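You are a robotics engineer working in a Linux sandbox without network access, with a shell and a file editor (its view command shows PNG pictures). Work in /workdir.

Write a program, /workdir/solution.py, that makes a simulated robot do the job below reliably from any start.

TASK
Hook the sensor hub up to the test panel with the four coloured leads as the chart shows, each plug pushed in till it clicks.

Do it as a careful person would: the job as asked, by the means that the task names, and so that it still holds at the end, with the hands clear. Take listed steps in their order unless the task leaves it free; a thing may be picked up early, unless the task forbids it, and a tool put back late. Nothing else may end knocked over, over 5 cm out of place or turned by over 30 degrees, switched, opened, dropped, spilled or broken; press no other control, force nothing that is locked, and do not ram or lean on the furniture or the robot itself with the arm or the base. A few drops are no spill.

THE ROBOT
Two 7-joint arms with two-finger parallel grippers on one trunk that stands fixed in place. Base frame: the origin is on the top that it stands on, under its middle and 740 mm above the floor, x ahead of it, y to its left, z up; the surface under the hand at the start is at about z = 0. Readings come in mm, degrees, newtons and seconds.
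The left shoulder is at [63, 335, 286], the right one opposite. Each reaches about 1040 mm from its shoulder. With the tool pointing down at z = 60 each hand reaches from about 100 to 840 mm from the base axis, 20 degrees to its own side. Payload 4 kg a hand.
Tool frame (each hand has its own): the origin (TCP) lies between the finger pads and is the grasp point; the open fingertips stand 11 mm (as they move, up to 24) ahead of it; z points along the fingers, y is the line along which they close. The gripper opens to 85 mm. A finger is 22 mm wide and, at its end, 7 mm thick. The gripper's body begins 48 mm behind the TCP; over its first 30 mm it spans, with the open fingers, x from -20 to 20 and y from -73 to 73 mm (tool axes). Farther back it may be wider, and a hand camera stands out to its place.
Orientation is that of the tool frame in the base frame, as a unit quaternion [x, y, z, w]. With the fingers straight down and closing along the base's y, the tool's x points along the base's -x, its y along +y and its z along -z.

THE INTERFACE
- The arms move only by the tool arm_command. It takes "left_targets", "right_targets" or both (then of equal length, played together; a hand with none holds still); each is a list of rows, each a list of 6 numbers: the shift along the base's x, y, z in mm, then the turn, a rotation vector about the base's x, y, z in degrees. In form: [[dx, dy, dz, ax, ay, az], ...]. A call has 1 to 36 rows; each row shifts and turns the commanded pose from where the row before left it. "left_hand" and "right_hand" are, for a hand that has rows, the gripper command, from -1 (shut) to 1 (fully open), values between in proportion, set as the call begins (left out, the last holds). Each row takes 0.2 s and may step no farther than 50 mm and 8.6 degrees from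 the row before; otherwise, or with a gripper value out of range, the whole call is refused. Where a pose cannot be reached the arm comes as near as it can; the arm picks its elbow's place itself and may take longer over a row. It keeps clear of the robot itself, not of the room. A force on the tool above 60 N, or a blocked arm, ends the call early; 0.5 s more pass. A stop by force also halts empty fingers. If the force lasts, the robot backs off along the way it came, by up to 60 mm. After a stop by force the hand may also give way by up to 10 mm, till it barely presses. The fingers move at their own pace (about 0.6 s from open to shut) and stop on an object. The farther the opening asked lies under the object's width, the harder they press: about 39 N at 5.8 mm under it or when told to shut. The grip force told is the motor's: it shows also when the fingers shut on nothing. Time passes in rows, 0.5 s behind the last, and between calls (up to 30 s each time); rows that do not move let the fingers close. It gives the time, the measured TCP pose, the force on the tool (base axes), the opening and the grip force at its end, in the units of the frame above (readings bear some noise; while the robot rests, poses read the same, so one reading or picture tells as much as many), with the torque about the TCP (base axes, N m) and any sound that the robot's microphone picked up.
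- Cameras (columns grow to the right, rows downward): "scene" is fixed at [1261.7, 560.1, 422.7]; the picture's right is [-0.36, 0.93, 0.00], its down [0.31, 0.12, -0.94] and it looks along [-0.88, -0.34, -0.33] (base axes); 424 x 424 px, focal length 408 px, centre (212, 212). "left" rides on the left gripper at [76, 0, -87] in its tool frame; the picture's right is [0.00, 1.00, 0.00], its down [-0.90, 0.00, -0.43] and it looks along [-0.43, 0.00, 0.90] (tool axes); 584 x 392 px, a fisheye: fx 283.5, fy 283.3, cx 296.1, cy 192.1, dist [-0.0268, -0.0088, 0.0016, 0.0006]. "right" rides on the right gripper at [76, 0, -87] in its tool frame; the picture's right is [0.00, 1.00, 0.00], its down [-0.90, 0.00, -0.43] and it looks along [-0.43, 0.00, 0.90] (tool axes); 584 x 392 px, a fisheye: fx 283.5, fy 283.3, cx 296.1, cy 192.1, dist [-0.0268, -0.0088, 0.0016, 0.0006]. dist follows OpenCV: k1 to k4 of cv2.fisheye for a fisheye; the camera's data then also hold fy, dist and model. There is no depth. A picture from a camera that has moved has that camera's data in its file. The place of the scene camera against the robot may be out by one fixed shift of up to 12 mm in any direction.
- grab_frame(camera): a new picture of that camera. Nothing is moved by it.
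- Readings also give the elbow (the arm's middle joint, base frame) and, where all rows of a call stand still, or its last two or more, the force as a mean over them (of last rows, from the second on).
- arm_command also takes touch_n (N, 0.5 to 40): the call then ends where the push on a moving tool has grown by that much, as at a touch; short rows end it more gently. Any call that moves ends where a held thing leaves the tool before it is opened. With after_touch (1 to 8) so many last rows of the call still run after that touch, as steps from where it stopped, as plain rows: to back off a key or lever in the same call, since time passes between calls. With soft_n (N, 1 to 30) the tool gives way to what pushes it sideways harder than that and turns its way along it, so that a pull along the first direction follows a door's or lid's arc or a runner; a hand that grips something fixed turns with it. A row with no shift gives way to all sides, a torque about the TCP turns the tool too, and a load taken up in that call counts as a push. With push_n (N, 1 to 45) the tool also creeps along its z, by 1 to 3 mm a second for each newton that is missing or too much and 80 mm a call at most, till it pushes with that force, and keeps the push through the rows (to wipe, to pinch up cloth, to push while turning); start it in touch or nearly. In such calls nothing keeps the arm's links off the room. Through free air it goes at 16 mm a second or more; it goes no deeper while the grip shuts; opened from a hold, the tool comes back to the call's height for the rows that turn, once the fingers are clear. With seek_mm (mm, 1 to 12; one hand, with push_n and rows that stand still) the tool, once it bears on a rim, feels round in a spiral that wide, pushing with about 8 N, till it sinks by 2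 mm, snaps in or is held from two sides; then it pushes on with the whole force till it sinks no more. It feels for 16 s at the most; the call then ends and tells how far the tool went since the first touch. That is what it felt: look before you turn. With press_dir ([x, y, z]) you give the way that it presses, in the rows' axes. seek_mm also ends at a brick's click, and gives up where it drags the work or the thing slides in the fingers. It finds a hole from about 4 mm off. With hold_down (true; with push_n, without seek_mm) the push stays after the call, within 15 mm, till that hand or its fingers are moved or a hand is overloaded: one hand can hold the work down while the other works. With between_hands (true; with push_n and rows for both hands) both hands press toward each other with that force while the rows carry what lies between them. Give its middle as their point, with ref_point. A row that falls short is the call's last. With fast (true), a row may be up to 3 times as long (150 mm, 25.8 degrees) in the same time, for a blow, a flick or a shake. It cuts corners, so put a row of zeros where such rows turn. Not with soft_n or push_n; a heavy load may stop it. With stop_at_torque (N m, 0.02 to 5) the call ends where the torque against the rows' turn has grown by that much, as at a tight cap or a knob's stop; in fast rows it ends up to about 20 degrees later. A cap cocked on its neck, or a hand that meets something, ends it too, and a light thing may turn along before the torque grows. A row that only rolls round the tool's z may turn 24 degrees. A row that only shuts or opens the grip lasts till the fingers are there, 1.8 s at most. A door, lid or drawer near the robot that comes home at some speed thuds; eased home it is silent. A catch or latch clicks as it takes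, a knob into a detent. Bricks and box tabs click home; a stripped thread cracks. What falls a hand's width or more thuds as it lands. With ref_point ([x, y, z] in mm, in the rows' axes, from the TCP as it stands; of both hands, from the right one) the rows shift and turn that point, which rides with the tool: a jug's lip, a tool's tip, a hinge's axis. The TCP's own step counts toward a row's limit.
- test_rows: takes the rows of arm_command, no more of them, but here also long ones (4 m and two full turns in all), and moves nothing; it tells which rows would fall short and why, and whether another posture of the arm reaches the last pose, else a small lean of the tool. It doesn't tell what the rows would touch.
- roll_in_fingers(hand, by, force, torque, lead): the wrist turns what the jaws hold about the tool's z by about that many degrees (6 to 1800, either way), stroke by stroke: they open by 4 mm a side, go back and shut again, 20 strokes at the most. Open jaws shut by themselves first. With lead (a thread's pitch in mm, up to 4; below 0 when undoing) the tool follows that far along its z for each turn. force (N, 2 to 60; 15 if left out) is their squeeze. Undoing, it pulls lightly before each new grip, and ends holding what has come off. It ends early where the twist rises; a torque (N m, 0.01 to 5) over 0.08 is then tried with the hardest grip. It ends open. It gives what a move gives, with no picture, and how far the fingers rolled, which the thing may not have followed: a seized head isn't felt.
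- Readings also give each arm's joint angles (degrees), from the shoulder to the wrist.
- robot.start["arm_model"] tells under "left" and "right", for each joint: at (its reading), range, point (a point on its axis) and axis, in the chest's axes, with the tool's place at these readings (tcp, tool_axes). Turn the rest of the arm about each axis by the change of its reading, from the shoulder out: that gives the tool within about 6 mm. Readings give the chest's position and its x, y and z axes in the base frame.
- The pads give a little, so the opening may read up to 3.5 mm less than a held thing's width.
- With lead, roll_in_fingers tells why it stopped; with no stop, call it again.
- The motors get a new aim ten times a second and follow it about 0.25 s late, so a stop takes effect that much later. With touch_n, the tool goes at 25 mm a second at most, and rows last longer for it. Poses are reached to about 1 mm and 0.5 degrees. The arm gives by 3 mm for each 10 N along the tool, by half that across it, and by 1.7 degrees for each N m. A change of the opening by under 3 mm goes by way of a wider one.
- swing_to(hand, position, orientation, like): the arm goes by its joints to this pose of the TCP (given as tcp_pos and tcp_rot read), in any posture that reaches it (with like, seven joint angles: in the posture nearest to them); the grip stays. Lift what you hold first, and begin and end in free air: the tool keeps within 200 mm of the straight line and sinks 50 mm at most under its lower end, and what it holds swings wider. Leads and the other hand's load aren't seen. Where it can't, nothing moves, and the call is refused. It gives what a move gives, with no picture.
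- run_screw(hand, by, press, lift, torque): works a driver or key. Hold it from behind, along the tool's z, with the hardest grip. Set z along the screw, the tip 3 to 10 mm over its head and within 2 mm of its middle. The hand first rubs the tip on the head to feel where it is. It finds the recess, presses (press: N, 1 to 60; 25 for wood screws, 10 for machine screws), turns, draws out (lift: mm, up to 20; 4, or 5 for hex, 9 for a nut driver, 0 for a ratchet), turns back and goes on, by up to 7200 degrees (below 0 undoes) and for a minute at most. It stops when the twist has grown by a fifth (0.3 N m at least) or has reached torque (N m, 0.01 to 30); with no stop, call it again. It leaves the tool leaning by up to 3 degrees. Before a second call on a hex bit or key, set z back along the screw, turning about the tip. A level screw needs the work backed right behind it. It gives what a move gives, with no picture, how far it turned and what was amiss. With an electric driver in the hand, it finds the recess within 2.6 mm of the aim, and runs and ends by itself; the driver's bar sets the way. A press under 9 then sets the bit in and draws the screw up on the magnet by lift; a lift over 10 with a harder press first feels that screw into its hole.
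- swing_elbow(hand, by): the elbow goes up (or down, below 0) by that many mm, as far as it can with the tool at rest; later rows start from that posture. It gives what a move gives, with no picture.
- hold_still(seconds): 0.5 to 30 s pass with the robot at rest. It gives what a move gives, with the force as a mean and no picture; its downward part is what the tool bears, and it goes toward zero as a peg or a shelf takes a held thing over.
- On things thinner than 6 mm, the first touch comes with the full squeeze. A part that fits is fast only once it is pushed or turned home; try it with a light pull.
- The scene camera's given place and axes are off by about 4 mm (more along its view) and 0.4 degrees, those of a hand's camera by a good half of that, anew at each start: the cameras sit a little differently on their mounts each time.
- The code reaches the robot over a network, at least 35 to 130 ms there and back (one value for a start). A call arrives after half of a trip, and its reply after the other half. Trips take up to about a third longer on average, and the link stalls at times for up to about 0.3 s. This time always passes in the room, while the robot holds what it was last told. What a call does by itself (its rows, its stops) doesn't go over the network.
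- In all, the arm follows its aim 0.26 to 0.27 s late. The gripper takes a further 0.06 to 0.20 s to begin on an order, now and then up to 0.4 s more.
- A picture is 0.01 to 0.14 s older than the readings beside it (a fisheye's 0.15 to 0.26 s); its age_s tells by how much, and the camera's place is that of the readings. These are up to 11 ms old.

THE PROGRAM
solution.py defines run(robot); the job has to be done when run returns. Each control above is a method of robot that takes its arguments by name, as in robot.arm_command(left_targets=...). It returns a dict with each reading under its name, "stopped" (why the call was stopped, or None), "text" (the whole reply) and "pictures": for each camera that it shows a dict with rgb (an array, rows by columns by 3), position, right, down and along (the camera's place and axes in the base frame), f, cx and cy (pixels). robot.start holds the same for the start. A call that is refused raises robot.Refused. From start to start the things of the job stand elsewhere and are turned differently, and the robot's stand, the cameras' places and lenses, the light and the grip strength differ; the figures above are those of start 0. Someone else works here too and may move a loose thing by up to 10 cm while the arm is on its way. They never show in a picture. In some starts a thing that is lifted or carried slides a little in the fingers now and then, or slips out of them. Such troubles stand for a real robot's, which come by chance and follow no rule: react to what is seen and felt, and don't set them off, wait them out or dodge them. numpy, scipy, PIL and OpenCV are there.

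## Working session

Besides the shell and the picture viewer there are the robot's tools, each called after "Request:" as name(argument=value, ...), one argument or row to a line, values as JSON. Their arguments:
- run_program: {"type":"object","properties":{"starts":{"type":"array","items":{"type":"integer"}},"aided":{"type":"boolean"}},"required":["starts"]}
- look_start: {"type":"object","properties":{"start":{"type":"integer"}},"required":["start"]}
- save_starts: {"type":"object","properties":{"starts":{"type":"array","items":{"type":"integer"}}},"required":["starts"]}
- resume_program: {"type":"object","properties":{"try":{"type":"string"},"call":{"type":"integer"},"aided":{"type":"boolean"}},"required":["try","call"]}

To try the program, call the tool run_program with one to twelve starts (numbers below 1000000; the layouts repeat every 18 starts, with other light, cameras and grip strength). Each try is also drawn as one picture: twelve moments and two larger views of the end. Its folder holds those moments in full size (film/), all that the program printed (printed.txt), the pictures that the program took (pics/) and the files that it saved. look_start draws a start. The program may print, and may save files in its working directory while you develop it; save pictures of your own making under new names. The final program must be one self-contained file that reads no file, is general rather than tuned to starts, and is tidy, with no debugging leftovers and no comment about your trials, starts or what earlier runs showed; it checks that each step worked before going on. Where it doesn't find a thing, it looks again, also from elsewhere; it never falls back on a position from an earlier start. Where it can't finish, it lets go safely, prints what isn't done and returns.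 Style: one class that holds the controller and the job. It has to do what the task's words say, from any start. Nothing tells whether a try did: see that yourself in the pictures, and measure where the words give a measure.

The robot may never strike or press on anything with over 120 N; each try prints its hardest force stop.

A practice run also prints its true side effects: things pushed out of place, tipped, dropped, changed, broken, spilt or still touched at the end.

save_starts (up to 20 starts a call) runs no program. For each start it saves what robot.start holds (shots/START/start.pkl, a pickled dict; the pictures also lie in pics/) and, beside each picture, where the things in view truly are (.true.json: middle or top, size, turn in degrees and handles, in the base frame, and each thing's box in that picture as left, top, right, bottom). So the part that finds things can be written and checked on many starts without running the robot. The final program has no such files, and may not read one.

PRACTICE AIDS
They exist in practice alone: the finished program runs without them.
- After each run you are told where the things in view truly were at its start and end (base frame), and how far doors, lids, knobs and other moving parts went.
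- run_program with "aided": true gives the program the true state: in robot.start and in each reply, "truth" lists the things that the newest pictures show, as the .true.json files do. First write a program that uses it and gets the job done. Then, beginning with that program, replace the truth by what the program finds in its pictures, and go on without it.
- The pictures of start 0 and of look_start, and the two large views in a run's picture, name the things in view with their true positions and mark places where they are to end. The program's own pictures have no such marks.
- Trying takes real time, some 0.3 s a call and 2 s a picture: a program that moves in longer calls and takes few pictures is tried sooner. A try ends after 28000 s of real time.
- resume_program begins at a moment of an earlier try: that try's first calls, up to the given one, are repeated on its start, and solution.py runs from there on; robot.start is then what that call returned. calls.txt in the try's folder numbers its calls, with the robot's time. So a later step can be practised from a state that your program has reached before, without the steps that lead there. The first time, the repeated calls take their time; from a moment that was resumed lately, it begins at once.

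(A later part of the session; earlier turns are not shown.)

Request:
run_program(
  starts=[1,2,5,6,7,8,9,10,12,15],
  aided=true,
)

```text
start 1: the program ran to its end; ended at 845 s after 471 calls; force stops 0; side effects: none; picture: runs/013_start1/film.png
truly, at the start (base frame, mm): green lead middle [395.0, 47.0, 4.0]; green plug middle [178.0, -101.0, 8.0], turned 147.0 degrees; green plug middle [647.0, 50.0, 8.0], turned 57.0 degrees; yellow lead middle [503.0, 97.0, 3.0]; yellow plug middle [294.0, -90.0, 8.0], turned 137.0 degrees; yellow plug middle [711.0, 284.0, 8.0], turned 147.0 degrees; purple lead middle [506.0, 216.0, 5.0]; purple plug middle [355.0, 1.0, 8.0], turned 160.0 degrees; purple plug middle [726.0, 373.0, 8.0], turned -58.0 degrees; orange lead middle [365.0, 183.0, 3.0]; orange plug middle [172.0, -20.0, 8.0], turned 143.0 degrees; orange plug middle [556.0, 388.0, 8.0], turned 154.0 degrees; hook-up chart middle [317.0, 483.0, 133.0], turned 39.0 degrees
truly, at the end (base frame, mm): green lead middle [504.0, 194.0, 26.0]; green plug middle [314.0, 177.0, 52.0], turned 42.0 degrees; green plug middle [523.0, 387.0, 52.0], turned -96.0 degrees; yellow lead middle [457.0, 148.0, 27.0]; yellow plug middle [250.0, 113.0, 52.0], turned 41.0 degrees; yellow plug middle [491.0, 354.0, 52.0], turned -177.0 degrees; purple lead middle [503.0, 201.0, 29.0]; purple plug middle [347.0, 210.0, 52.0], turned 46.0 degrees; purple plug middle [459.0, 322.0, 52.0], turned -136.0 degrees; orange lead middle [455.0, 120.0, 29.0]; orange plug middle [282.0, 145.0, 52.0], turned -138.0 degrees; orange plug middle [427.0, 289.0, 52.0], turned 44.0 degrees; hook-up chart middle [317.0, 483.0, 133.0], turned 39.0 degrees
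faces fit by 0.86 and 0.89
box 0: [287.1 172.6  52. ], heading 135.4, fit 0.87
box 1: [464.3 349.   52. ], heading 135.3, fit 0.89
from the left, the hub takes yellow orange green purple and the panel orange purple yellow green
green clicked into the panel
green clicked into the hub
yellow clicked into the panel
purple clicked into the panel
purple clicked into the hub
yellow clicked into the hub
orange clicked into the panel
orange clicked into the hub
done: all four leads are plugged in at both ends

start 2: the program ran to its end; ended at 2776 s after 1277 calls; force stops 0; side effects: none; picture: runs/013_start2/film.png
truly, at the start (base frame, mm): green lead middle [202.0, -300.0, 4.0]; green plug middle [42.0, -79.0, 8.0], turned -144.0 degrees; green plug middle [354.0, -526.0, 8.0], turned 41.0 degrees; yellow lead middle [266.0, -383.0, 3.0]; yellow plug middle [71.0, -184.0, 8.0], turned 34.0 degrees; yellow plug middle [464.0, -580.0, 8.0], turned -121.0 degrees; purple lead middle [395.0, -355.0, 3.0]; purple plug middle [221.0, -143.0, 8.0], turned 110.0 degrees; purple plug middle [567.0, -568.0, 8.0], turned 64.0 degrees; orange lead middle [350.0, -236.0, 3.0]; orange plug middle [192.0, -5.0, 8.0], turned 39.0 degrees; orange plug middle [509.0, -466.0, 8.0], turned 45.0 degrees; hook-up chart middle [601.0, -76.0, 133.0], turned -41.0 degrees
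truly, at the end (base frame, mm): green lead middle [331.0, -355.0, 20.0]; green plug middle [319.0, -173.0, 52.0], turned -4.0 degrees; green plug middle [528.0, -382.0, 51.0], turned -120.0 degrees; yellow lead middle [301.0, -318.0, 21.0]; yellow plug middle [255.0, -108.0, 52.0], turned 134.0 degrees; yellow plug middle [495.0, -350.0, 51.0], turned 136.0 degrees; purple lead middle [305.0, -331.0, 35.0]; purple plug middle [352.0, -205.0, 52.0], turned 135.0 degrees; purple plug middle [463.0, -317.0, 52.0], turned -48.0 degrees; orange lead middle [322.0, -377.0, 30.0]; orange plug middle [431.0, -285.0, 52.0], turned -44.0 degrees; orange plug middle [436.0, -415.0, 11.0], turned -68.0 degrees; hook-up chart middle [601.0, -76.0, 133.0], turned -41.0 degrees
faces fit by 0.89 and 0.87
box 0: [ 314.2 -146.1   52. ], heading 45.0, fit 0.90
box 1: [ 490.5 -323.2   52. ], heading 45.5, fit 0.88
from the left, the hub takes yellow orange green purple and the panel orange purple yellow green
green clicked into the panel
orange clicked into the panel
green clicked into the hub
yellow clicked into the panel
yellow clicked into the hub
purple clicked into the panel
orange clicked into the panel
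purple clicked into the hub
not done: orange into the hub

start 5: the program ran to its end; ended at 795 s after 389 calls; force stops 0; side effects: none; picture: runs/013_start5/film.png
truly, at the start (base frame, mm): green lead middle [221.0, 323.0, 4.0]; green plug middle [447.0, 475.0, 8.0], turned -55.0 degrees; green plug middle [-15.0, 184.0, 8.0], turned 123.0 degrees; yellow lead middle [354.0, 430.0, 5.0]; yellow plug middle [566.0, 612.0, 8.0], turned 105.0 degrees; yellow plug middle [141.0, 247.0, 8.0], turned -135.0 degrees; purple lead middle [307.0, 368.0, 4.0]; purple plug middle [492.0, 569.0, 8.0], turned -128.0 degrees; purple plug middle [124.0, 164.0, 8.0], turned -39.0 degrees; orange lead middle [355.0, 290.0, 3.0]; orange plug middle [570.0, 469.0, 8.0], turned -46.0 degrees; orange plug middle [140.0, 110.0, 8.0], turned -40.0 degrees; hook-up chart middle [586.0, 66.0, 133.0], turned -137.0 degrees
truly, at the end (base frame, mm): green lead middle [262.0, 291.0, 23.0]; green plug middle [464.0, 317.0, 52.0], turned -130.0 degrees; green plug middle [254.0, 108.0, 53.0], turned -132.0 degrees; yellow lead middle [333.0, 356.0, 26.0]; yellow plug middle [529.0, 382.0, 53.0], turned -139.0 degrees; yellow plug middle [287.0, 141.0, 52.0], turned -136.0 degrees; purple lead middle [323.0, 326.0, 32.0]; purple plug middle [431.0, 285.0, 53.0], turned -136.0 degrees; purple plug middle [319.0, 173.0, 52.0], turned -24.0 degrees; orange lead middle [352.0, 294.0, 26.0]; orange plug middle [496.0, 350.0, 53.0], turned -10.0 degrees; orange plug middle [352.0, 205.0, 52.0], turned 45.0 degrees
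faces fit by 0.85 and 0.87
box 0: [490.9 322.2  52. ], heading -45.0, fit 0.88
box 1: [314.1 146.2  52. ], heading -45.6, fit 0.86
from the left, the hub takes yellow orange green purple and the panel orange purple yellow green
yellow clicked into the panel
purple clicked into the panel
green clicked into the hub
orange clicked into the panel
purple clicked into the hub
orange clicked into the hub
green clicked into the panel
yellow clicked into the hub
done: all four leads are plugged in at both ends

start 6: the program ran to its end; ended at 2107 s after 1157 calls; force stops 0; side effects: none; picture: runs/013_start6/film.png
truly, at the start (base frame, mm): green lead middle [529.0, 196.0, 4.0]; green plug middle [345.0, -7.0, 9.0], turned 48.0 degrees; green plug middle [719.0, 394.0, 8.0], turned 155.0 degrees; yellow lead middle [458.0, 144.0, 4.0]; yellow plug middle [279.0, -70.0, 8.0], turned 145.0 degrees; yellow plug middle [629.0, 365.0, 8.0], turned 144.0 degrees; purple lead middle [437.0, 340.0, 3.0]; purple plug middle [214.0, 181.0, 8.0], turned -116.0 degrees; purple plug middle [663.0, 496.0, 8.0], turned -74.0 degrees; orange lead middle [367.0, 237.0, 4.0]; orange plug middle [174.0, 33.0, 8.0], turned -123.0 degrees; orange plug middle [558.0, 441.0, 8.0], turned 51.0 degrees; hook-up chart middle [240.0, 559.0, 133.0], turned 40.0 degrees
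truly, at the end (base frame, mm): green lead middle [431.0, 259.0, 22.0]; green plug middle [244.0, 249.0, 52.0], turned 49.0 degrees; green plug middle [453.0, 458.0, 51.0], turned -50.0 degrees; yellow lead middle [328.0, 66.0, 18.0]; yellow plug middle [179.0, 182.0, 52.0], turned 63.0 degrees; yellow plug middle [424.0, 201.0, 16.0], turned 9.0 degrees; purple lead middle [435.0, 301.0, 28.0]; purple plug middle [276.0, 281.0, 52.0], turned -138.0 degrees; purple plug middle [388.0, 391.0, 52.0], turned -139.0 degrees; orange lead middle [393.0, 211.0, 27.0]; orange plug middle [211.0, 216.0, 51.0], turned 46.0 degrees; orange plug middle [356.0, 360.0, 53.0], turned 45.0 degrees; hook-up chart middle [240.0, 559.0, 133.0], turned 40.0 degrees
faces fit by 0.87 and 0.86
box 0: [216.5 243.7  52. ], heading 135.4, fit 0.89
box 1: [393.3 420.5  52. ], heading 135.2, fit 0.88
from the left, the hub takes yellow orange green purple and the panel orange purple yellow green
purple clicked into the hub
orange clicked into the hub
green clicked into the hub
yellow clicked into the hub
purple clicked into the panel
green clicked into the panel
orange clicked into the panel
not done: yellow into the panel

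start 7: the program ran to its end; ended at 1283 s after 617 calls; force stops 0; side effects: none; picture: runs/013_start7/film.png
truly, at the start (base frame, mm): green lead middle [245.0, -284.0, 3.0]; green plug middle [74.0, -70.0, 8.0], turned 42.0 degrees; green plug middle [413.0, -500.0, 8.0], turned 43.0 degrees; yellow lead middle [207.0, -385.0, 3.0]; yellow plug middle [37.0, -163.0, 8.0], turned 42.0 degrees; yellow plug middle [378.0, -607.0, 8.0], turned 48.0 degrees; purple lead middle [461.0, -346.0, 3.0]; purple plug middle [259.0, -160.0, 8.0], turned 119.0 degrees; purple plug middle [661.0, -533.0, 8.0], turned 72.0 degrees; orange lead middle [345.0, -329.0, 3.0]; orange plug middle [178.0, -104.0, 8.0], turned 41.0 degrees; orange plug middle [513.0, -553.0, 8.0], turned 47.0 degrees; hook-up chart middle [612.0, -127.0, 133.0], turned -55.0 degrees
truly, at the end (base frame, mm): green lead middle [323.0, -340.0, 26.0]; green plug middle [319.0, -173.0, 52.0], turned -46.0 degrees; green plug middle [529.0, -382.0, 52.0], turned -105.0 degrees; yellow lead middle [322.0, -321.0, 31.0]; yellow plug middle [254.0, -108.0, 53.0], turned -44.0 degrees; yellow plug middle [497.0, -350.0, 52.0], turned -68.0 degrees; purple lead middle [375.0, -369.0, 30.0]; purple plug middle [351.0, -206.0, 52.0], turned 137.0 degrees; purple plug middle [463.0, -317.0, 53.0], turned -18.0 degrees; orange lead middle [273.0, -306.0, 23.0]; orange plug middle [286.0, -141.0, 51.0], turned 126.0 degrees; orange plug middle [431.0, -284.0, 52.0], turned -53.0 degrees
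faces fit by 0.89 and 0.85
box 0: [ 313.9 -144.9   52. ], heading 45.5, fit 0.91
box 1: [ 490.6 -323.4   52. ], heading 45.5, fit 0.90
from the left, the hub takes yellow orange green purple and the panel orange purple yellow green
green clicked into the panel
purple clicked into the hub
orange clicked into the hub
green clicked into the hub
orange clicked into the panel
yellow clicked into the panel
purple clicked into the panel
yellow clicked into the hub
done: all four leads are plugged in at both ends

start 8: the program ran to its end; ended at 1348 s after 696 calls; force stops 1, the hardest at 60 N; side effects: none; picture: runs/013_start8/film.png
truly, at the start (base frame, mm): green lead middle [538.0, 39.0, 3.0]; green plug middle [367.0, -176.0, 8.0], turned 145.0 degrees; green plug middle [711.0, 251.0, 8.0], turned 146.0 degrees; yellow lead middle [561.0, 126.0, 3.0]; yellow plug middle [359.0, -68.0, 8.0], turned 138.0 degrees; yellow plug middle [762.0, 321.0, 8.0], turned 144.0 degrees; purple lead middle [519.0, 256.0, 3.0]; purple plug middle [343.0, 46.0, 8.0], turned -149.0 degrees; purple plug middle [696.0, 465.0, 8.0], turned 165.0 degrees; orange lead middle [364.0, 210.0, 3.0]; orange plug middle [153.0, 25.0, 8.0], turned 136.0 degrees; orange plug middle [573.0, 396.0, 8.0], turned 142.0 degrees; hook-up chart middle [307.0, 497.0, 133.0], turned 38.0 degrees
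truly, at the end (base frame, mm): green lead middle [514.0, 197.0, 25.0]; green plug middle [315.0, 177.0, 52.0], turned 44.0 degrees; green plug middle [524.0, 386.0, 51.0], turned -69.0 degrees; yellow lead middle [460.0, 156.0, 34.0]; yellow plug middle [250.0, 113.0, 52.0], turned 48.0 degrees; yellow plug middle [491.0, 354.0, 53.0], turned -134.0 degrees; purple lead middle [497.0, 161.0, 23.0]; purple plug middle [347.0, 210.0, 52.0], turned 170.0 degrees; purple plug middle [459.0, 322.0, 52.0], turned -78.0 degrees; orange lead middle [389.0, 174.0, 24.0]; orange plug middle [282.0, 145.0, 51.0], turned 48.0 degrees; orange plug middle [427.0, 289.0, 52.0], turned -140.0 degrees; hook-up chart middle [307.0, 497.0, 133.0], turned 38.0 degrees
faces fit by 0.87 and 0.87
box 0: [287.4 172.8  52. ], heading 135.3, fit 0.90
box 1: [463.7 349.6  52. ], heading 135.2, fit 0.88
from the left, the hub takes yellow orange green purple and the panel orange purple yellow green
purple clicked into the hub
orange clicked into the panel
green clicked into the panel
purple clicked into the panel
green clicked into the hub
orange clicked into the hub
yellow clicked into the hub
yellow clicked into the panel
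done: all four leads are plugged in at both ends

start 9: the program ran to its end; ended at 658 s after 334 calls; force stops 0; side effects: none; picture: runs/013_start9/film.png
truly, at the start (base frame, mm): green lead middle [197.0, -302.0, 4.0]; green plug middle [-20.0, -136.0, 8.0], turned -115.0 degrees; green plug middle [399.0, -486.0, 8.0], turned 36.0 degrees; yellow lead middle [310.0, -434.0, 3.0]; yellow plug middle [127.0, -227.0, 8.0], turned -104.0 degrees; yellow plug middle [493.0, -644.0, 8.0], turned 28.0 degrees; purple lead middle [426.0, -324.0, 4.0]; purple plug middle [239.0, -127.0, 8.0], turned 41.0 degrees; purple plug middle [599.0, -537.0, 8.0], turned -138.0 degrees; orange lead middle [342.0, -194.0, 3.0]; orange plug middle [177.0, 27.0, 8.0], turned 27.0 degrees; orange plug middle [487.0, -425.0, 8.0], turned -135.0 degrees; hook-up chart middle [611.0, -157.0, 133.0], turned -52.0 degrees
truly, at the end (base frame, mm): green lead middle [332.0, -354.0, 24.0]; green plug middle [319.0, -173.0, 53.0], turned -49.0 degrees; green plug middle [529.0, -382.0, 52.0], turned 107.0 degrees; yellow lead middle [304.0, -312.0, 31.0]; yellow plug middle [255.0, -108.0, 52.0], turned 136.0 degrees; yellow plug middle [496.0, -349.0, 52.0], turned 135.0 degrees; purple lead middle [369.0, -380.0, 29.0]; purple plug middle [352.0, -206.0, 52.0], turned 22.0 degrees; purple plug middle [464.0, -317.0, 52.0], turned -8.0 degrees; orange lead middle [296.0, -213.0, 26.0]; orange plug middle [286.0, -141.0, 53.0], turned -48.0 degrees; orange plug middle [431.0, -285.0, 52.0], turned 54.0 degrees
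faces fit by 0.88 and 0.89
box 0: [ 314.  -145.8   52. ], heading 45.0, fit 0.89
box 1: [ 491.4 -322.9   52. ], heading 45.4, fit 0.88
from the left, the hub takes yellow orange green purple and the panel orange purple yellow green
purple clicked into the hub
yellow clicked into the hub
orange clicked into the panel
green clicked into the panel
yellow clicked into the panel
green clicked into the hub
orange clicked into the hub
purple clicked into the panel
done: all four leads are plugged in at both ends

start 10: the program ran to its end; ended at 639 s after 375 calls; force stops 0; side effects: none; picture: runs/013_start10/film.png
truly, at the start (base frame, mm): green lead middle [595.0, 187.0, 3.0]; green plug middle [424.0, -27.0, 8.0], turned 145.0 degrees; green plug middle [768.0, 399.0, 8.0], turned 145.0 degrees; yellow lead middle [399.0, 116.0, 4.0]; yellow plug middle [254.0, -123.0, 8.0], turned 148.0 degrees; yellow plug middle [546.0, 353.0, 8.0], turned 122.0 degrees; purple lead middle [506.0, 263.0, 3.0]; purple plug middle [282.0, 104.0, 8.0], turned 104.0 degrees; purple plug middle [731.0, 419.0, 8.0], turned 129.0 degrees; orange lead middle [429.0, 159.0, 5.0]; orange plug middle [229.0, -36.0, 8.0], turned 145.0 degrees; orange plug middle [643.0, 339.0, 8.0], turned -128.0 degrees; hook-up chart middle [292.0, 524.0, 133.0], turned 48.0 degrees
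truly, at the end (base frame, mm): green lead middle [516.0, 217.0, 27.0]; green plug middle [314.0, 178.0, 52.0], turned -123.0 degrees; green plug middle [524.0, 387.0, 53.0], turned -138.0 degrees; yellow lead middle [447.0, 144.0, 24.0]; yellow plug middle [249.0, 112.0, 53.0], turned -40.0 degrees; yellow plug middle [491.0, 354.0, 52.0], turned -136.0 degrees; purple lead middle [519.0, 219.0, 28.0]; purple plug middle [348.0, 210.0, 52.0], turned 29.0 degrees; purple plug middle [459.0, 322.0, 53.0], turned 162.0 degrees; orange lead middle [431.0, 140.0, 26.0]; orange plug middle [282.0, 145.0, 53.0], turned 42.0 degrees; orange plug middle [426.0, 290.0, 52.0], turned 73.0 degrees; hook-up chart middle [293.0, 528.0, 133.0], turned 48.0 degrees
faces fit by 0.86 and 0.86
box 0: [287.2 172.   52. ], heading 134.7, fit 0.86
box 1: [464.1 348.9  52. ], heading 135.0, fit 0.86
from the left, the hub takes yellow orange green purple and the panel orange purple yellow green
yellow clicked into the panel
green clicked into the hub
orange clicked into the panel
orange clicked into the hub
purple clicked into the hub
yellow clicked into the hub
green clicked into the panel
purple clicked into the panel
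done: all four leads are plugged in at both ends

start 12: the program ran to its end; ended at 1200 s after 594 calls; force stops 0; side effects: none; picture: runs/013_start12/film.png
truly, at the start (base frame, mm): green lead middle [176.0, -321.0, 3.0]; green plug middle [-40.0, -153.0, 8.0], turned 55.0 degrees; green plug middle [391.0, -490.0, 8.0], turned 56.0 degrees; yellow lead middle [263.0, -247.0, 4.0]; yellow plug middle [39.0, -79.0, 8.0], turned 79.0 degrees; yellow plug middle [488.0, -414.0, 9.0], turned -33.0 degrees; purple lead middle [420.0, -385.0, 3.0]; purple plug middle [269.0, -156.0, 8.0], turned 62.0 degrees; purple plug middle [568.0, -615.0, 8.0], turned 149.0 degrees; orange lead middle [373.0, -428.0, 3.0]; orange plug middle [214.0, -197.0, 8.0], turned -64.0 degrees; orange plug middle [534.0, -657.0, 8.0], turned 44.0 degrees; hook-up chart middle [531.0, -31.0, 133.0], turned -50.0 degrees
truly, at the end (base frame, mm): green lead middle [325.0, -347.0, 26.0]; green plug middle [319.0, -173.0, 52.0], turned -45.0 degrees; green plug middle [529.0, -382.0, 52.0], turned 134.0 degrees; yellow lead middle [285.0, -305.0, 23.0]; yellow plug middle [254.0, -108.0, 52.0], turned -108.0 degrees; yellow plug middle [496.0, -349.0, 52.0], turned 138.0 degrees; purple lead middle [378.0, -325.0, 35.0]; purple plug middle [351.0, -205.0, 53.0], turned -49.0 degrees; purple plug middle [464.0, -317.0, 52.0], turned -45.0 degrees; orange lead middle [271.0, -319.0, 24.0]; orange plug middle [286.0, -141.0, 52.0], turned -25.0 degrees; orange plug middle [431.0, -285.0, 52.0], turned -38.0 degrees
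faces fit by 0.87 and 0.87
box 0: [ 313.4 -145.9   52. ], heading 45.0, fit 0.90
box 1: [ 490.4 -323.    52. ], heading 45.4, fit 0.88
from the left, the hub takes yellow orange green purple and the panel orange purple yellow green
yellow clicked into the panel
orange clicked into the hub
green clicked into the panel
green clicked into the hub
yellow clicked into the hub
orange clicked into the panel
purple clicked into the panel
purple clicked into the hub
done: all four leads are plugged in at both ends

start 15: the program ran to its end; ended at 994 s after 492 calls; force stops 0; side effects: none; picture: runs/013_start15/film.png
truly, at the start (base frame, mm): green lead middle [318.0, -465.0, 3.0]; green plug middle [116.0, -282.0, 8.0], turned 41.0 degrees; green plug middle [519.0, -651.0, 8.0], turned 33.0 degrees; yellow lead middle [217.0, -347.0, 4.0]; yellow plug middle [32.0, -139.0, 8.0], turned 35.0 degrees; yellow plug middle [391.0, -561.0, 8.0], turned -131.0 degrees; purple lead middle [322.0, -363.0, 3.0]; purple plug middle [134.0, -164.0, 8.0], turned 115.0 degrees; purple plug middle [510.0, -563.0, 8.0], turned 68.0 degrees; orange lead middle [454.0, -352.0, 3.0]; orange plug middle [241.0, -170.0, 8.0], turned 54.0 degrees; orange plug middle [668.0, -532.0, 8.0], turned 60.0 degrees; hook-up chart middle [600.0, -96.0, 133.0], turned -51.0 degrees
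truly, at the end (base frame, mm): green lead middle [360.0, -363.0, 38.0]; green plug middle [319.0, -173.0, 52.0], turned -44.0 degrees; green plug middle [527.0, -383.0, 52.0], turned 134.0 degrees; yellow lead middle [290.0, -303.0, 22.0]; yellow plug middle [254.0, -108.0, 52.0], turned -46.0 degrees; yellow plug middle [496.0, -349.0, 52.0], turned -73.0 degrees; purple lead middle [328.0, -347.0, 21.0]; purple plug middle [351.0, -205.0, 52.0], turned 7.0 degrees; purple plug middle [463.0, -317.0, 52.0], turned -46.0 degrees; orange lead middle [327.0, -310.0, 21.0]; orange plug middle [286.0, -141.0, 52.0], turned 138.0 degrees; orange plug middle [431.0, -284.0, 52.0], turned -49.0 degrees
faces fit by 0.86 and 0.90
box 0: [ 314.7 -145.1   52. ], heading 45.3, fit 0.89
box 1: [ 491.3 -322.6   52. ], heading 45.3, fit 0.84
from the left, the hub takes yellow orange green purple and the panel orange purple yellow green
orange clicked into the hub
purple clicked into the hub
yellow clicked into the panel
purple clicked into the panel
orange clicked into the panel
yellow clicked into the hub
green clicked into the panel
green clicked into the hub
done: all four leads are plugged in at both ends
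```

```bash
cd /workdir/dev; python3 dg.py 013_start2 0 30 | cut -c1-220; python3 dg.py 013_start6 0 22 | cut -c1-220
```

```text
== 013_start2 60
0 66#34 p5 pP0(-193,63) l1.5/0/-12 h6 c1.5 d-0 s7:.61[-13,23,-3] MISS s8:.63[-13,24,-2] MISS noroute CARRY! noroute CARRY! noroute CARRY! d49
1 145#76 p10 pP0(-69,11) l1.8/15/0 h11 c1.5 d0 CARRY! CARRY! CARRY! d0
2 200#108 p13 pP0(-69,10) l4.7/-15/0 h14 c4.4 d-0 CARRY! CARRY! CARRY! d0
3 253#140 p16 pc0(-78,73) >(-78,173) l1.8 h17 c0.6 d0 d1 pulled
4 321#168 p19 gP1(167,241) r0.3 h20 c0.3 d0 s21:.73[9,17,-180] IN
5 377#198 p23 oP1(238,87) r0.7 h24 c0.3 d0 s25:.74[8,17,179] IN
6 444#231 p27 pP0(-90,108) l0.0 h28 c0.0 d0 s29:.61[-10,17,-1] MISS s30:.61[-10,17,-1] MISS noroute CARRY! noroute CARRY! noroute CARRY! d44
7 526#273 p32 gP0(-270,159) l1.1 h33 c0.5 d1 s34:.61[-9,17,0] IN
8 592#306 p36 pc0(-70,127) >(-70,227) l3.5/15/0 h37 NOHOVER
9 632#324 p39 pc0(104,141) >(314,141) r2.0 h40 c0.3 d0 d1 pulled
10 681#346 p42 pc0(130,151) >(269,208) r2.1 h43 c0.0 d0 d14 pulled
11 743#371 p45 yc1(116,192) >(10,86) r2.9 h46 c0.3 d0 d-1 pulled
12 802#397 p48 yc1(103,140) >(126,195) r1.8 h49 c0.3 d0 d1 pulled
13 853#422 p51 oP0(-304,6) l0.4 h52 c0.0 d0 s53:.61[-10,18,-2] MISS noroute CARRY! noroute CARRY! noroute CARRY! d45
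14 936#458 p55 oc0(-136,83) >(-274,141) l3.8 h56 h57 c0.0 d1 NOPINCH NOPULL
15 990#487 p59 yP1(164,235) r0.3 h60 c0.3 d0 s61:.74[10,17,179] IN
16 1044#517 p63 oP0(-213,9) l1.2/15/0 h64 NOHOVER
17 1070#532 p66 oP0(-220,4) l4.8/-15/0 h67 NOHOVER
18 1109#550 p69 oP0(-215,8) >(-253,101) l10.9/-15/0 h70 NOHOVER
19 1148#568 p72 oc0(-147,85) >(-218,156) l2.7 h73 c0.6 d0 NOPINCH NOPULL
20 1196#593 p75 oc0(-140,124) >(-69,194) l5.1 h76 NOHOVER
21 1236#611 p78 yP0(-282,243) l6.2/15/-12 h79 c5.8 d-0 s80:.63[16,17,-164] IN
22 1306#644 p82 pP1(545,84) r1.1/-15/0 h83 c1.0 d0 s84:.74[9,22,166] IN
23 1371#674 p86 oc0(-13,53) >(92,159) r6.8 h87 c0.3 d0 d1 pulled [pop]
24 1427#699 p89 pP0(177,199) r0.8 h90 NOHOVER INSPo[4.7, -0.7],0.00) INSPo[12.8, -0.2],0.00) INSPo[5.2, -1.0],0.00)
25 1474#728 p96 oc1(222,153) >(416,233) r1.6 h97 c0.0 d0 d-1 pulled
26 1535#751 p99 oP1(249,161) r0.0 h100 c3.5 d0 s101:.62[-9,20,7] IN
27 1601#781 p103 oc0(41,118) >(-108,118) l5.3/-15/0 h104 NOHOVER
28 1632#796 p106 oc0(39,114) >(-109,115) r8.4/-15/0 h107 NOHOVER
29 1656#808 p109 oc0(63,187) >(-75,129) r10.8/-15/0 h110 h111 NOHOVER
30 1714#831 p113 pP0(138,162) r4.3 h114 c4.3 d4 s115:.61[-6,22,10] IN
== 013_start6 60
0 39#26 p5 pP0(-171,41) l3.2/15/-12 h6 c2.9 d-0 s7:.55[-13,27,14] IN
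1 82#53 p9 yP1(253,207) l0.0 h10 c0.0 d0 s11:.67[-10,17,-3] MISS noroute CARRY! noroute CARRY! noroute CARRY! d45
2 138#83 p13 oP1(257,102) l3.5 h14 c3.5 d-1 s15:.63[-10,21,-2] MISS CARRY! CARRY! CARRY! d47
3 196#118 p17 oc1(19,59) >(99,253) l1.4 h18 NOHOVER
4 217#130 p20 oc1(68,69) >(149,263) l1.9 h21 c0.3 d-1 NOPINCH NOPULL
5 245#149 p23 oP0(-294,130) r0.4 h24 c0.0 d-1 s25:.62[-12,17,-4] IN
6 327#181 p27 oP1(23,10) l1.5/15/0 h28 NOHOVER
7 345#193 p30 gP0(-209,267) r3.9 h31 c3.5 d1 s32:.62[-10,22,-1] IN
8 410#223 p34 oP1(23,9) l1.5/15/0 h35 NOHOVER
9 428#235 p37 yP0(-295,267) r0.4 h38 c0.0 d0 s39:.63[-11,16,-2] IN
10 499#266 p41 yP1(128,8) l1.7/15/0 h42 NOHOVER
11 518#278 p44 gP1(329,249) l0.0 h45 c0.0 d0 s46:.64[-9,17,-3] MISS s47:.64[-8,17,-6] MISS noroute CARRY! noroute CARRY! noroute CARRY! d44
12 606#317 p49 gP1(186,19) l1.0/15/0 h50 NOHOVER
13 624#329 p52 pP1(370,136) l0.1 h53 c0.1 d0 s54:.67[-8,18,-4] IN
14 673#356 p56 gP1(201,26) l0.8/15/0 h57 c0.7 d1 s58:.63[-8,21,15] IN
15 711#383 p60 yc1(119,113) >(81,206) l3.5 h61 c0.0 d0 CARRY! CARRY! d3 NOPULL
16 750#407 p63 oc1(20,47) >(20,147) l2.9 h64 NOHOVER
17 771#419 p66 yc1(133,92) >(27,198) l7.3/15/0 h67 NOHOVER
18 786#431 p69 oc1(90,91) >(33,229) l4.7/15/0 h70 NOHOVER
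19 803#443 p72 oc1(45,80) >(45,180) l3.5 h73 NOHOVER
20 820#455 p75 yc1(-165,122) >(-257,84) r11.3 h76 NOHOVER
21 857#472 p78 yc1(-112,170) >(-262,170) l7.3 h79 NOHOVER
22 873#484 p81 oc1(-112,120) >(-172,120) l8.9 h82 NOHOVER
```

```bash
cd /workdir/dev; python3 dg.py 013_start1,013_start5,013_start7,013_start8,013_start9,013_start10,013_start12,013_start15 | cut -c1-240
```

```text
== 013_start1 17
0 52#30 p5 oc1(-4,45) >(-4,255) l5.3 h6 NOHOVER
1 71#42 p8 oc1(-2,43) >(-2,253) l8.1 h9 NOHOVER
2 95#54 p11 oc1(-254,49) >(-334,243) l2.8 h12 c0.3 d-0 d1 pulled
3 142#76 p14 pP0(-201,168) l0.0 h15 c0.7 d0 s16:.62[-15,17,-2] MISS s17:.63[-16,18,-2] MISS s18:.63[-16,18,-2] MISS d2
5 289#152 p24 oP1(93,71) l0.7 h25 c0.6 d0 s26:.65[-10,18,-4] MISS noroute CARRY! noroute CARRY! noroute CARRY! d43
9 486#263 p40 oc1(41,78) >(3,171) l1.1 h41 c0.0 d0 d2 pulled
10 529#286 p43 yc0(-41,208) >(13,231) l3.7 h44 c0.0 d2 d0 pulled
11 570#308 p46 pP0(-157,178) l1.5 h47 c1.4 d0 s48:.68[-4,17,-3] MISS s49:.66[-4,16,-2] IN
14 715#398 p59 oc0(-230,248) >(-170,248) l0.7 h60 c0.0 d0 d-1 pulled
15 750#420 p62 oc0(-200,257) >(-140,257) l0.7 h63 c0.0 d0 d-2 pulled
== 013_start5 13
1 128#68 p9 yc0(-99,150) >(-99,90) l3.0 h10 NOHOVER
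4 281#142 p20 oP1(273,97) r0.0 h21 c0.0 d1 s22:.65[-10,17,-1] MISS noroute CARRY! noroute CARRY! noroute CARRY! d46
5 356#175 p24 oP1(30,1) r2.4/15/0 h25 NOHOVER
6 400#193 p27 oc1(17,93) >(227,93) r2.5 h28 NOHOVER
7 442#211 p30 pc0(-175,130) >(-37,73) l2.9 h31 c0.9 d0 d8 pulled
== 013_start7 20
0 65#32 p5 pP0(-155,49) l2.5/0/-12 h6 c2.1 d-0 s7:.61[-12,22,-3] MISS s8:.62[-12,22,-3] MISS s9:.62[-12,22,-3] MISS d1
2 236#114 p15 pP0(-156,50) l2.4/0/-12 h16 c2.1 d-1 s17:.60[-11,21,-4] MISS s18:.61[-11,21,-3] MISS s19:.60[-10,21,-2] IN
7 579#286 p37 yP0(-303,209) l1.9/0/12 h38 c1.5 d-1 s39:.58[-10,21,-2] MISS noroute CARRY! noroute CARRY! noroute CARRY! d48
9 714#349 p45 yP0(-264,4) l1.8/15/0 h46 NOHOVER
10 752#367 p48 yc0(-154,103) >(-84,174) l5.1 h49 h50 h51 c0.7 d0 CARRY! CARRY! d1 NOPULL
11 828#405 p53 yP0(-256,6) l4.2/-15/0 h54 NOHOVER
12 865#423 p56 yP0(-211,15) l1.6/15/0 h57 NOHOVER
13 904#441 p59 yc0(-191,90) >(-120,160) l5.1 h60 c0.5 d0 d1 pulled
14 969#469 p62 yP0(-129,112) l3.9 noroute NOHOVER
15 999#483 p64 yP0(-130,112) l6.7 h65 c6.3 d1 CARRY! d17
16 1062#513 p67 yc0(90,176) >(161,106) r5.4 h68 c0.3 d0 d2 pulled
17 1111#537 p70 yc0(95,181) >(188,143) r3.8 h71 c0.3 d-1 d0 pulled
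18 1168#561 p73 yc0(100,200) >(100,140) r3.5 h74 c0.0 d0 d2 pulled
== 013_start8 23
0 42#26 p5 pP0(-175,130) l0.0 h6 c0.0 d0 s7:.63[-11,17,-4] MISS s8:.65[-11,18,-4] MISS s9:.66[-11,18,-5] MISS noroute CARRY! noroute CARRY! d44
1 133#74 p11 pc0(-39,88) >(-96,227) l1.6 h12 h13 c0.3 d0 d2 pulled
3 231#128 p19 yP0(-244,222) l0.0 h20 c0.0 d0 s21:.62[-12,18,-3] MISS noroute CARRY! noroute CARRY! noroute CARRY! d44
4 290#158 p23 yc0(-181,79) >(-238,218) l1.4 h24 h25 h26 c0.3 d0 NOPINCH NOPULL
5 339#185 p28 gc1(169,252) >(113,275) l1.5 h29 c0.3 d0 d-2 pulled
6 384#207 p31 oP1(234,45) l3.8/0/12 h32 c3.6 d-1 s33:.66[-2,20,-3] MISS s34:.66[-2,20,-3] IN
7 453#244 p36 gP1(177,262) l0.0 h37 c0.0 d0 s38:.64[-10,17,-2] MISS s39:.63[-10,17,-3] IN
8 519#280 p41 yc0(-195,77) >(-195,177) l0.9 h42 c0.0 d0 d-1 pulled
10 617#329 p48 yP1(273,232) l0.0 h49 c0.0 d0 s50:.65[-11,17,-2] MISS s51:.65[-12,17,-2] MISS s52:.66[-12,18,-3] MISS d0
12 770#405 p58 oP0(-321,18) l0.0 h59 c0.0 d-1 s60:.60[-10,17,-3] MISS s61:.62[-11,17,-8] < the force on the tool passed its limit at 60 N > IN
13 843#441 p63 yP1(276,234) l0.0 h64 c0.0 d-1 s65:.66[-8,17,-3] MISS noroute CARRY! noroute CARRY! noroute CARRY! d44
14 900#471 p67 yc1(148,99) >(342,180) l1.8 h68 c0.0 d0 NOPINCH NOPULL
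16 979#517 p74 yc1(123,86) >(123,186) l3.3 h75 c0.3 d0 NOPINCH NOPULL
17 1012#536 p77 yc1(74,164) >(-31,270) l3.8 h78 c0.0 d-1 d2 pulled
18 1056#558 p80 yc1(-92,163) >(-302,163) l2.9 h81 NOHOVER
19 1076#570 p83 yc1(-22,296) >(-115,257) l3.8 h84 h85 c0.3 d0 d2 pulled
20 1123#596 p87 yc1(-5,259) >(-215,259) l1.8 h88 c0.3 d0 d2 pulled
21 1169#618 p90 yP1(-124,202) l0.0 h91 c0.0 d0 s92:.65[-9,13,-16] MISS s93:.68[-9,13,-16] MISS s94:.69[-8,12,-16] MISS d0
== 013_start9 10
0 65#34 p5 pc0(257,64) >(406,212) r8.1 h6 c0.3 d0 d1 pulled
2 190#92 p12 yc0(14,213) >(120,107) r6.4/15/0 h13 c1.0 d0 d11 pulled
== 013_start10 14
1 82#53 p9 pP0(-178,46) l2.7/15/-12 h10 c2.4 d-0 s11:.66[-9,20,-2] MISS noroute CARRY! noroute CARRY! noroute CARRY! d48
2 136#83 p13 pc0(-49,87) >(-87,179) l3.1 h14 c0.3 d-1 NOPINCH NOPULL
4 213#129 p20 pP0(-40,3) l3.9/15/12 h21 NOHOVER
5 231#141 p23 pc0(126,103) >(320,184) l6.1/15/0 h24 NOHOVER
7 299#179 p30 pP0(-29,3) l3.9/15/12 h31 NOHOVER
8 315#191 p33 pc0(180,110) >(286,216) l6.8 h34 c0.0 d0 d1 pulled
9 360#213 p36 oP0(-318,111) l0.0 h37 c0.0 d0 s38:.65[-10,17,-1] MISS s39:.65[-9,17,-2] IN
10 423#249 p41 pP0(-31,51) l0.6 h42 c0.5 d-1 s43:.66[-11,17,-4] MISS s44:.67[-10,16,-7] MISS s45:.68[-10,15,-8] IN
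== 013_start12 20
0 72#34 p5 pP0(-151,40) l3.1/15/-12 noroute NOHOVER
1 93#45 p7 pc0(129,100) >(187,238) r5.7 h8 NOHOVER
4 226#117 p18 pc0(-1,66) >(137,124) r4.8 h19 c0.8 d0 d1 pulled
6 334#169 p25 gP0(-254,243) >(-60,163) l5.3/15/-12 h26 c2.5 d-0 d1 pulled
8 457#226 p32 pP0(18,105) r4.4 h33 c4.4 d-0 s34:.61[-4,16,22] cantfollow MISS s35:.64[-4,17,22] cantfollow MISS s36:.66[-4,16,22] cantfollow MISS d3
10 590#299 p42 pP0(20,108) r1.0 h43 c0.9 d0 s44:.61[-8,13,21] cantfollow MISS s45:.65[-8,12,22] cantfollow MISS s46:.64[-6,11,22] cantfollow MISS d2
11 653#339 p48 oP1(327,199) r0.3 h49 c0.3 d-1 s50:.77[10,16,178] MISS noroute CARRY! noroute CARRY! noroute CARRY! d44
12 724#369 p52 pP0(-72,113) l0.4 h53 c0.0 d0 s54:.67[-12,18,-2] MISS s55:.67[-12,18,-2] MISS noroute CARRY! noroute CARRY! noroute CARRY! d45
13 827#414 p57 oc1(-57,225) >(-251,144) l9.7 noroute NOHOVER
14 858#428 p59 oc1(74,164) >(74,224) r6.0/15/0 h60 c1.0 d0 d-2 pulled
16 959#480 p66 pc0(-44,71) >(-44,171) l3.8 h67 c0.7 d0 d6 pulled
18 1077#536 p73 pc0(-42,69) >(17,69) l3.1 h74 c0.9 d-0 d-0 pulled
== 013_start15 16
1 119#65 p9 gc0(261,220) >(318,81) r7.4 h10 c0.3 d0 d0 pulled
2 167#87 p12 gP0(-85,225) l1.9/0/12 h13 NOHOVER
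3 214#105 p15 pP0(-242,140) l0.4 h16 c0.0 d0 s17:.64[-11,18,-2] MISS s18:.65[-11,17,-3] MISS s19:.64[-11,18,-3] IN
4 310#156 p21 gc0(109,120) >(148,212) r6.2 h22 c0.3 d0 d-2 pulled
10 662#334 p44 gc0(150,148) >(94,125) r10.1 h45 c0.3 d0 d1 pulled
11 713#359 p47 gc0(160,158) >(118,116) r7.0 h48 c0.0 d0 d1 pulled
12 758#381 p50 gc0(134,151) >(78,128) r8.2 h51 c0.0 d0 d6 pulled
13 815#405 p53 gc0(126,155) >(103,100) r6.5 h54 c0.0 d4 d20 pulled
14 869#432 p56 gc0(135,142) >(79,119) r6.0 h57 c0.3 d3 d6 pulled
```

```bash
cd /workdir; grep -n -E "see_hold|push_in|CMD|route|carry|lay_down" runs/013_start8/log.txt | head -40 | cut -c1-260; cat dev/t_see.py dev/t_hold.py dev/holds.py
```

```text
13:  68.6 #39 PIC 7 see_hold left [383.0, 173.6, 93.1, 135.1, -0.0, 0.0]
14:  68.6 #39 see_hold left purple -> 0.63 [-10.8, 17.4, -3.6] 
15:  79.1 #43   CMD left [354.0, 204.0, 74.7, 135.7, -11.7, 0.2] stopped in row 3 (left hand): it sank and bears again, or is held from two sides; the comm {the left tool went since the first touch:(-3.90,4.20,4.10)} (-0.10,-2.20,-0.40) 16.10
16:  79.1 #43 push_in -> False [-6.9, 9.1, 4.6, 0.4, -8.1, 0.2] 
17:  84.4 #48 PIC 8 see_hold left [380.2, 173.5, 93.5, 135.2, 0.0, 0.3]
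18:  84.4 #48 see_hold left purple -> 0.65 [-11.4, 17.7, -4.3] 
19:  95.0 #52   CMD left [353.6, 204.0, 74.9, 135.5, -12.7, 0.0] stopped in row 3 (left hand): it sank and bears again, or is held from two sides; the comm {the left tool went since the first touch:(-4.10,4.30,3.90)} (0.70,-1.80,-0.10) 16.10
20:  95.0 #52 push_in -> False [-7.6, 9.4, 4.3, 0.3, -8.3, 0.0] 
21: 100.4 #57 PIC 9 see_hold left [381.3, 174.4, 91.4, 135.1, -0.1, -0.0]
22: 100.4 #57 see_hold left purple -> 0.66 [-11.0, 17.5, -5.0] 
23: 115.3 #61   CMD left [353.1, 202.5, 72.2, 133.6, -10.3, -0.3] stopped in row 3 (left hand): it sank and bears again, or is held from two sides; the comm {the left tool went since the first touch:(-4.10,3.20,1.80)} (-0.20,0.20,0.60) 16.10
24: 115.3 #61 push_in -> False [-7.7, 7.5, 1.8, -1.6, -5.3, -0.3] 
25: 116.7 #62 route left [350.0, 53.2, 92.0, 229.9, 0.0, 0.0] -> None  
26: 116.7 #62 carry -> False ([355.7, 200.2, 72.4, 133.7, -10.1, -0.4],stopped in row 1 (left hand): the force on the tool changed by as much as was asked; the commanded pose now lies on the row's line, as far along as the tool got,(4.30,-3.00,-1.80)) 
27: 116.7 #62 route left [417.9, 138.4, 92.0, 133.7, -10.1, -0.4] -> None  
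28: 116.7 #62 carry -> False ([355.7, 200.2, 72.4, 133.7, -10.1, -0.4],stopped in row 1 (left hand): the force on the tool changed by as much as was asked; the commanded pose now lies on the row's line, as far along as the tool got,(4.30,-3.00,-1.80)) 
30: 123.8 #66 lay_down left [350.0, 53.2, 24.5, 229.9, 0.0, 0.0] -> None  
42: 174.1 #93 lay_down left [467.4, 33.6, 92.0, 157.1, 0.0, 0.0] -> None  
52: 210.5 #114 PIC 17 see_hold left [380.1, 174.9, 90.9, 135.3, 0.1, 0.0]
53: 210.5 #114 see_hold left purple -> 0.65 [-9.7, 17.4, -3.1] 
54: 218.8 #118   CMD left [352.3, 205.1, 71.3, 134.9, -6.4, 0.4] stopped in row 3 (left hand): it sank and bears again, or is held from two sides; the comm {the left tool went since the first touch:(-5.40,5.10,1.30) heard:snap} (1.10,-1.40,-0.50) 16.20
55: 218.8 #118 push_in -> True [-8.0, 9.5, 1.4, -0.4, -3.3, 0.4] 
65: 259.6 #141 PIC 21 see_hold left [287.1, 76.9, 92.4, 135.4, -0.1, -0.0]
66: 259.6 #141 see_hold left yellow -> 0.62 [-11.7, 17.6, -3.0] 
67: 270.7 #145   CMD left [256.2, 106.3, 74.5, 135.2, -11.8, -0.0] stopped in row 3 (left hand): it sank and bears again, or is held from two sides; the comm {the left tool went since the first touch:(-4.80,5.10,4.00)} (1.90,-0.10,2.50) 15.90
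68: 270.7 #145 push_in -> False [-10.5, 8.1, 4.3, -0.0, -8.8, -0.0] 
69: 272.2 #146 route left [287.5, 77.7, 92.0, 135.3, 0.0, 0.0] -> None  
70: 272.2 #146 carry -> False ([258.8, 103.9, 73.4, 135.4, -11.8, 0.0],stopped in row 1 (left hand): the force on the tool changed by as much as was asked; the commanded pose now lies on the row's line, as far along as the tool got,(3.10,-2.70,-4.50)) 
71: 272.2 #146 route left [366.2, -61.4, 92.0, 223.5, 0.0, 0.0] -> None  
72: 272.2 #146 carry -> False ([258.8, 103.9, 73.4, 135.4, -11.8, 0.0],stopped in row 1 (left hand): the force on the tool changed by as much as was asked; the commanded pose now lies on the row's line, as far along as the tool got,(3.10,-2.70,-4.50)) 
73: 272.2 #146 route left [321.4, 41.8, 92.0, 135.4, -11.8, 0.0] -> None  
74: 272.2 #146 carry -> False ([258.8, 103.9, 73.4, 135.4, -11.8, 0.0],stopped in row 1 (left hand): the force on the tool changed by as much as was asked; the commanded pose now lies on the row's line, as far along as the tool got,(3.10,-2.70,-4.50)) 
76: 280.3 #150 lay_down left [366.2, -61.4, 24.5, 223.5, 0.0, 0.0] -> None  
98: 370.5 #199 lay_down left [650.2, 149.0, 92.0, 230.6, 0.0, 0.0] -> None  
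108: 416.6 #221 PIC 33 see_hold left [459.2, 259.0, 92.1, 135.0, -0.3, 0.0]
109: 416.6 #221 see_hold left orange -> 0.66 [-1.6, 20.3, -2.8] 
110: 427.4 #225   CMD left [426.5, 288.9, 75.3, 135.0, -10.5, -0.1] stopped in row 3 (left hand): it sank and bears again, or is held from two sides; the comm {the left tool went since the first touch:(-4.00,4.00,2.70)} (1.60,0.00,-0.50) 16.70
111: 427.4 #225 push_in -> False [-9.2, 6.6, 3.0, -0.2, -7.7, -0.1] 
112: 432.9 #230 PIC 34 see_hold left [457.6, 259.8, 93.4, 135.2, -0.1, 0.2]
113: 432.9 #230 see_hold left orange -> 0.66 [-1.7, 20.4, -3.2] 
from t_hold import *
import time
for d in dataset(sys.argv[1:]):
    h=make(0); h.photograph=lambda hand:d['pic']; h.pose=lambda hand:d['pose']; h.hold['left']=d['hold'].copy(); t=time.time()
    s=h.see_hold('left',d['colour']); e=h.hold['left']-[d['true'][0],d['true'][2],d['hold'][2]]
    print(d['k'],d['colour'][0],'R' if abs(d['hold'][2])>90 else ' ',e.round(1),d['tilt']-90,round(s,2),end=' || ')
print(round(time.time()-t,1))
from holds import *
def redevelop(l):
    p=dict(l['picture']); p['cx']+=.5; p['cy']+=.5
    return HookUp.develop(p)
def dataset(runs):
    D=[]
    for run in runs:
        for k,l in enumerate(load(run)):
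            if l['tag']=='see_hold':
                c,p,tilt,t=true_hold(l); D.append(dict(run=run,k=k,colour=c,pic=redevelop(l),pose=l['pose'],hold=l['hold'],true=p,tilt=tilt))
    return D
from fake import *
import pickle,glob
def load(run): return pickle.load(open(glob.glob(f'/workdir/runs/{run}/log.pkl')[0],'rb'))
def true_hold(l):
    P=[t for t in l['truth'] or [] if 'plug' in t['name']]
    if not P: return None
    t=min(P,key=lambda t:length(np.array(t['centre'])-l['pose'][:3]))
    return t['name'].split()[0],(np.array(t['centre'])-l['pose'][:3])@tool_axes(l['pose']),t['tilt'],t
if __name__=='__main__':
  for run in sys.argv[1:]:
    for k,l in enumerate(load(run)):
        if l['tag']=='see_hold':
            c,p,tilt,t=true_hold(l); print(k,c,l['hold'].round(1),'true',p.round(1),tilt,t['foot_top_z'],'pitch',l['pose'][4].round())
```

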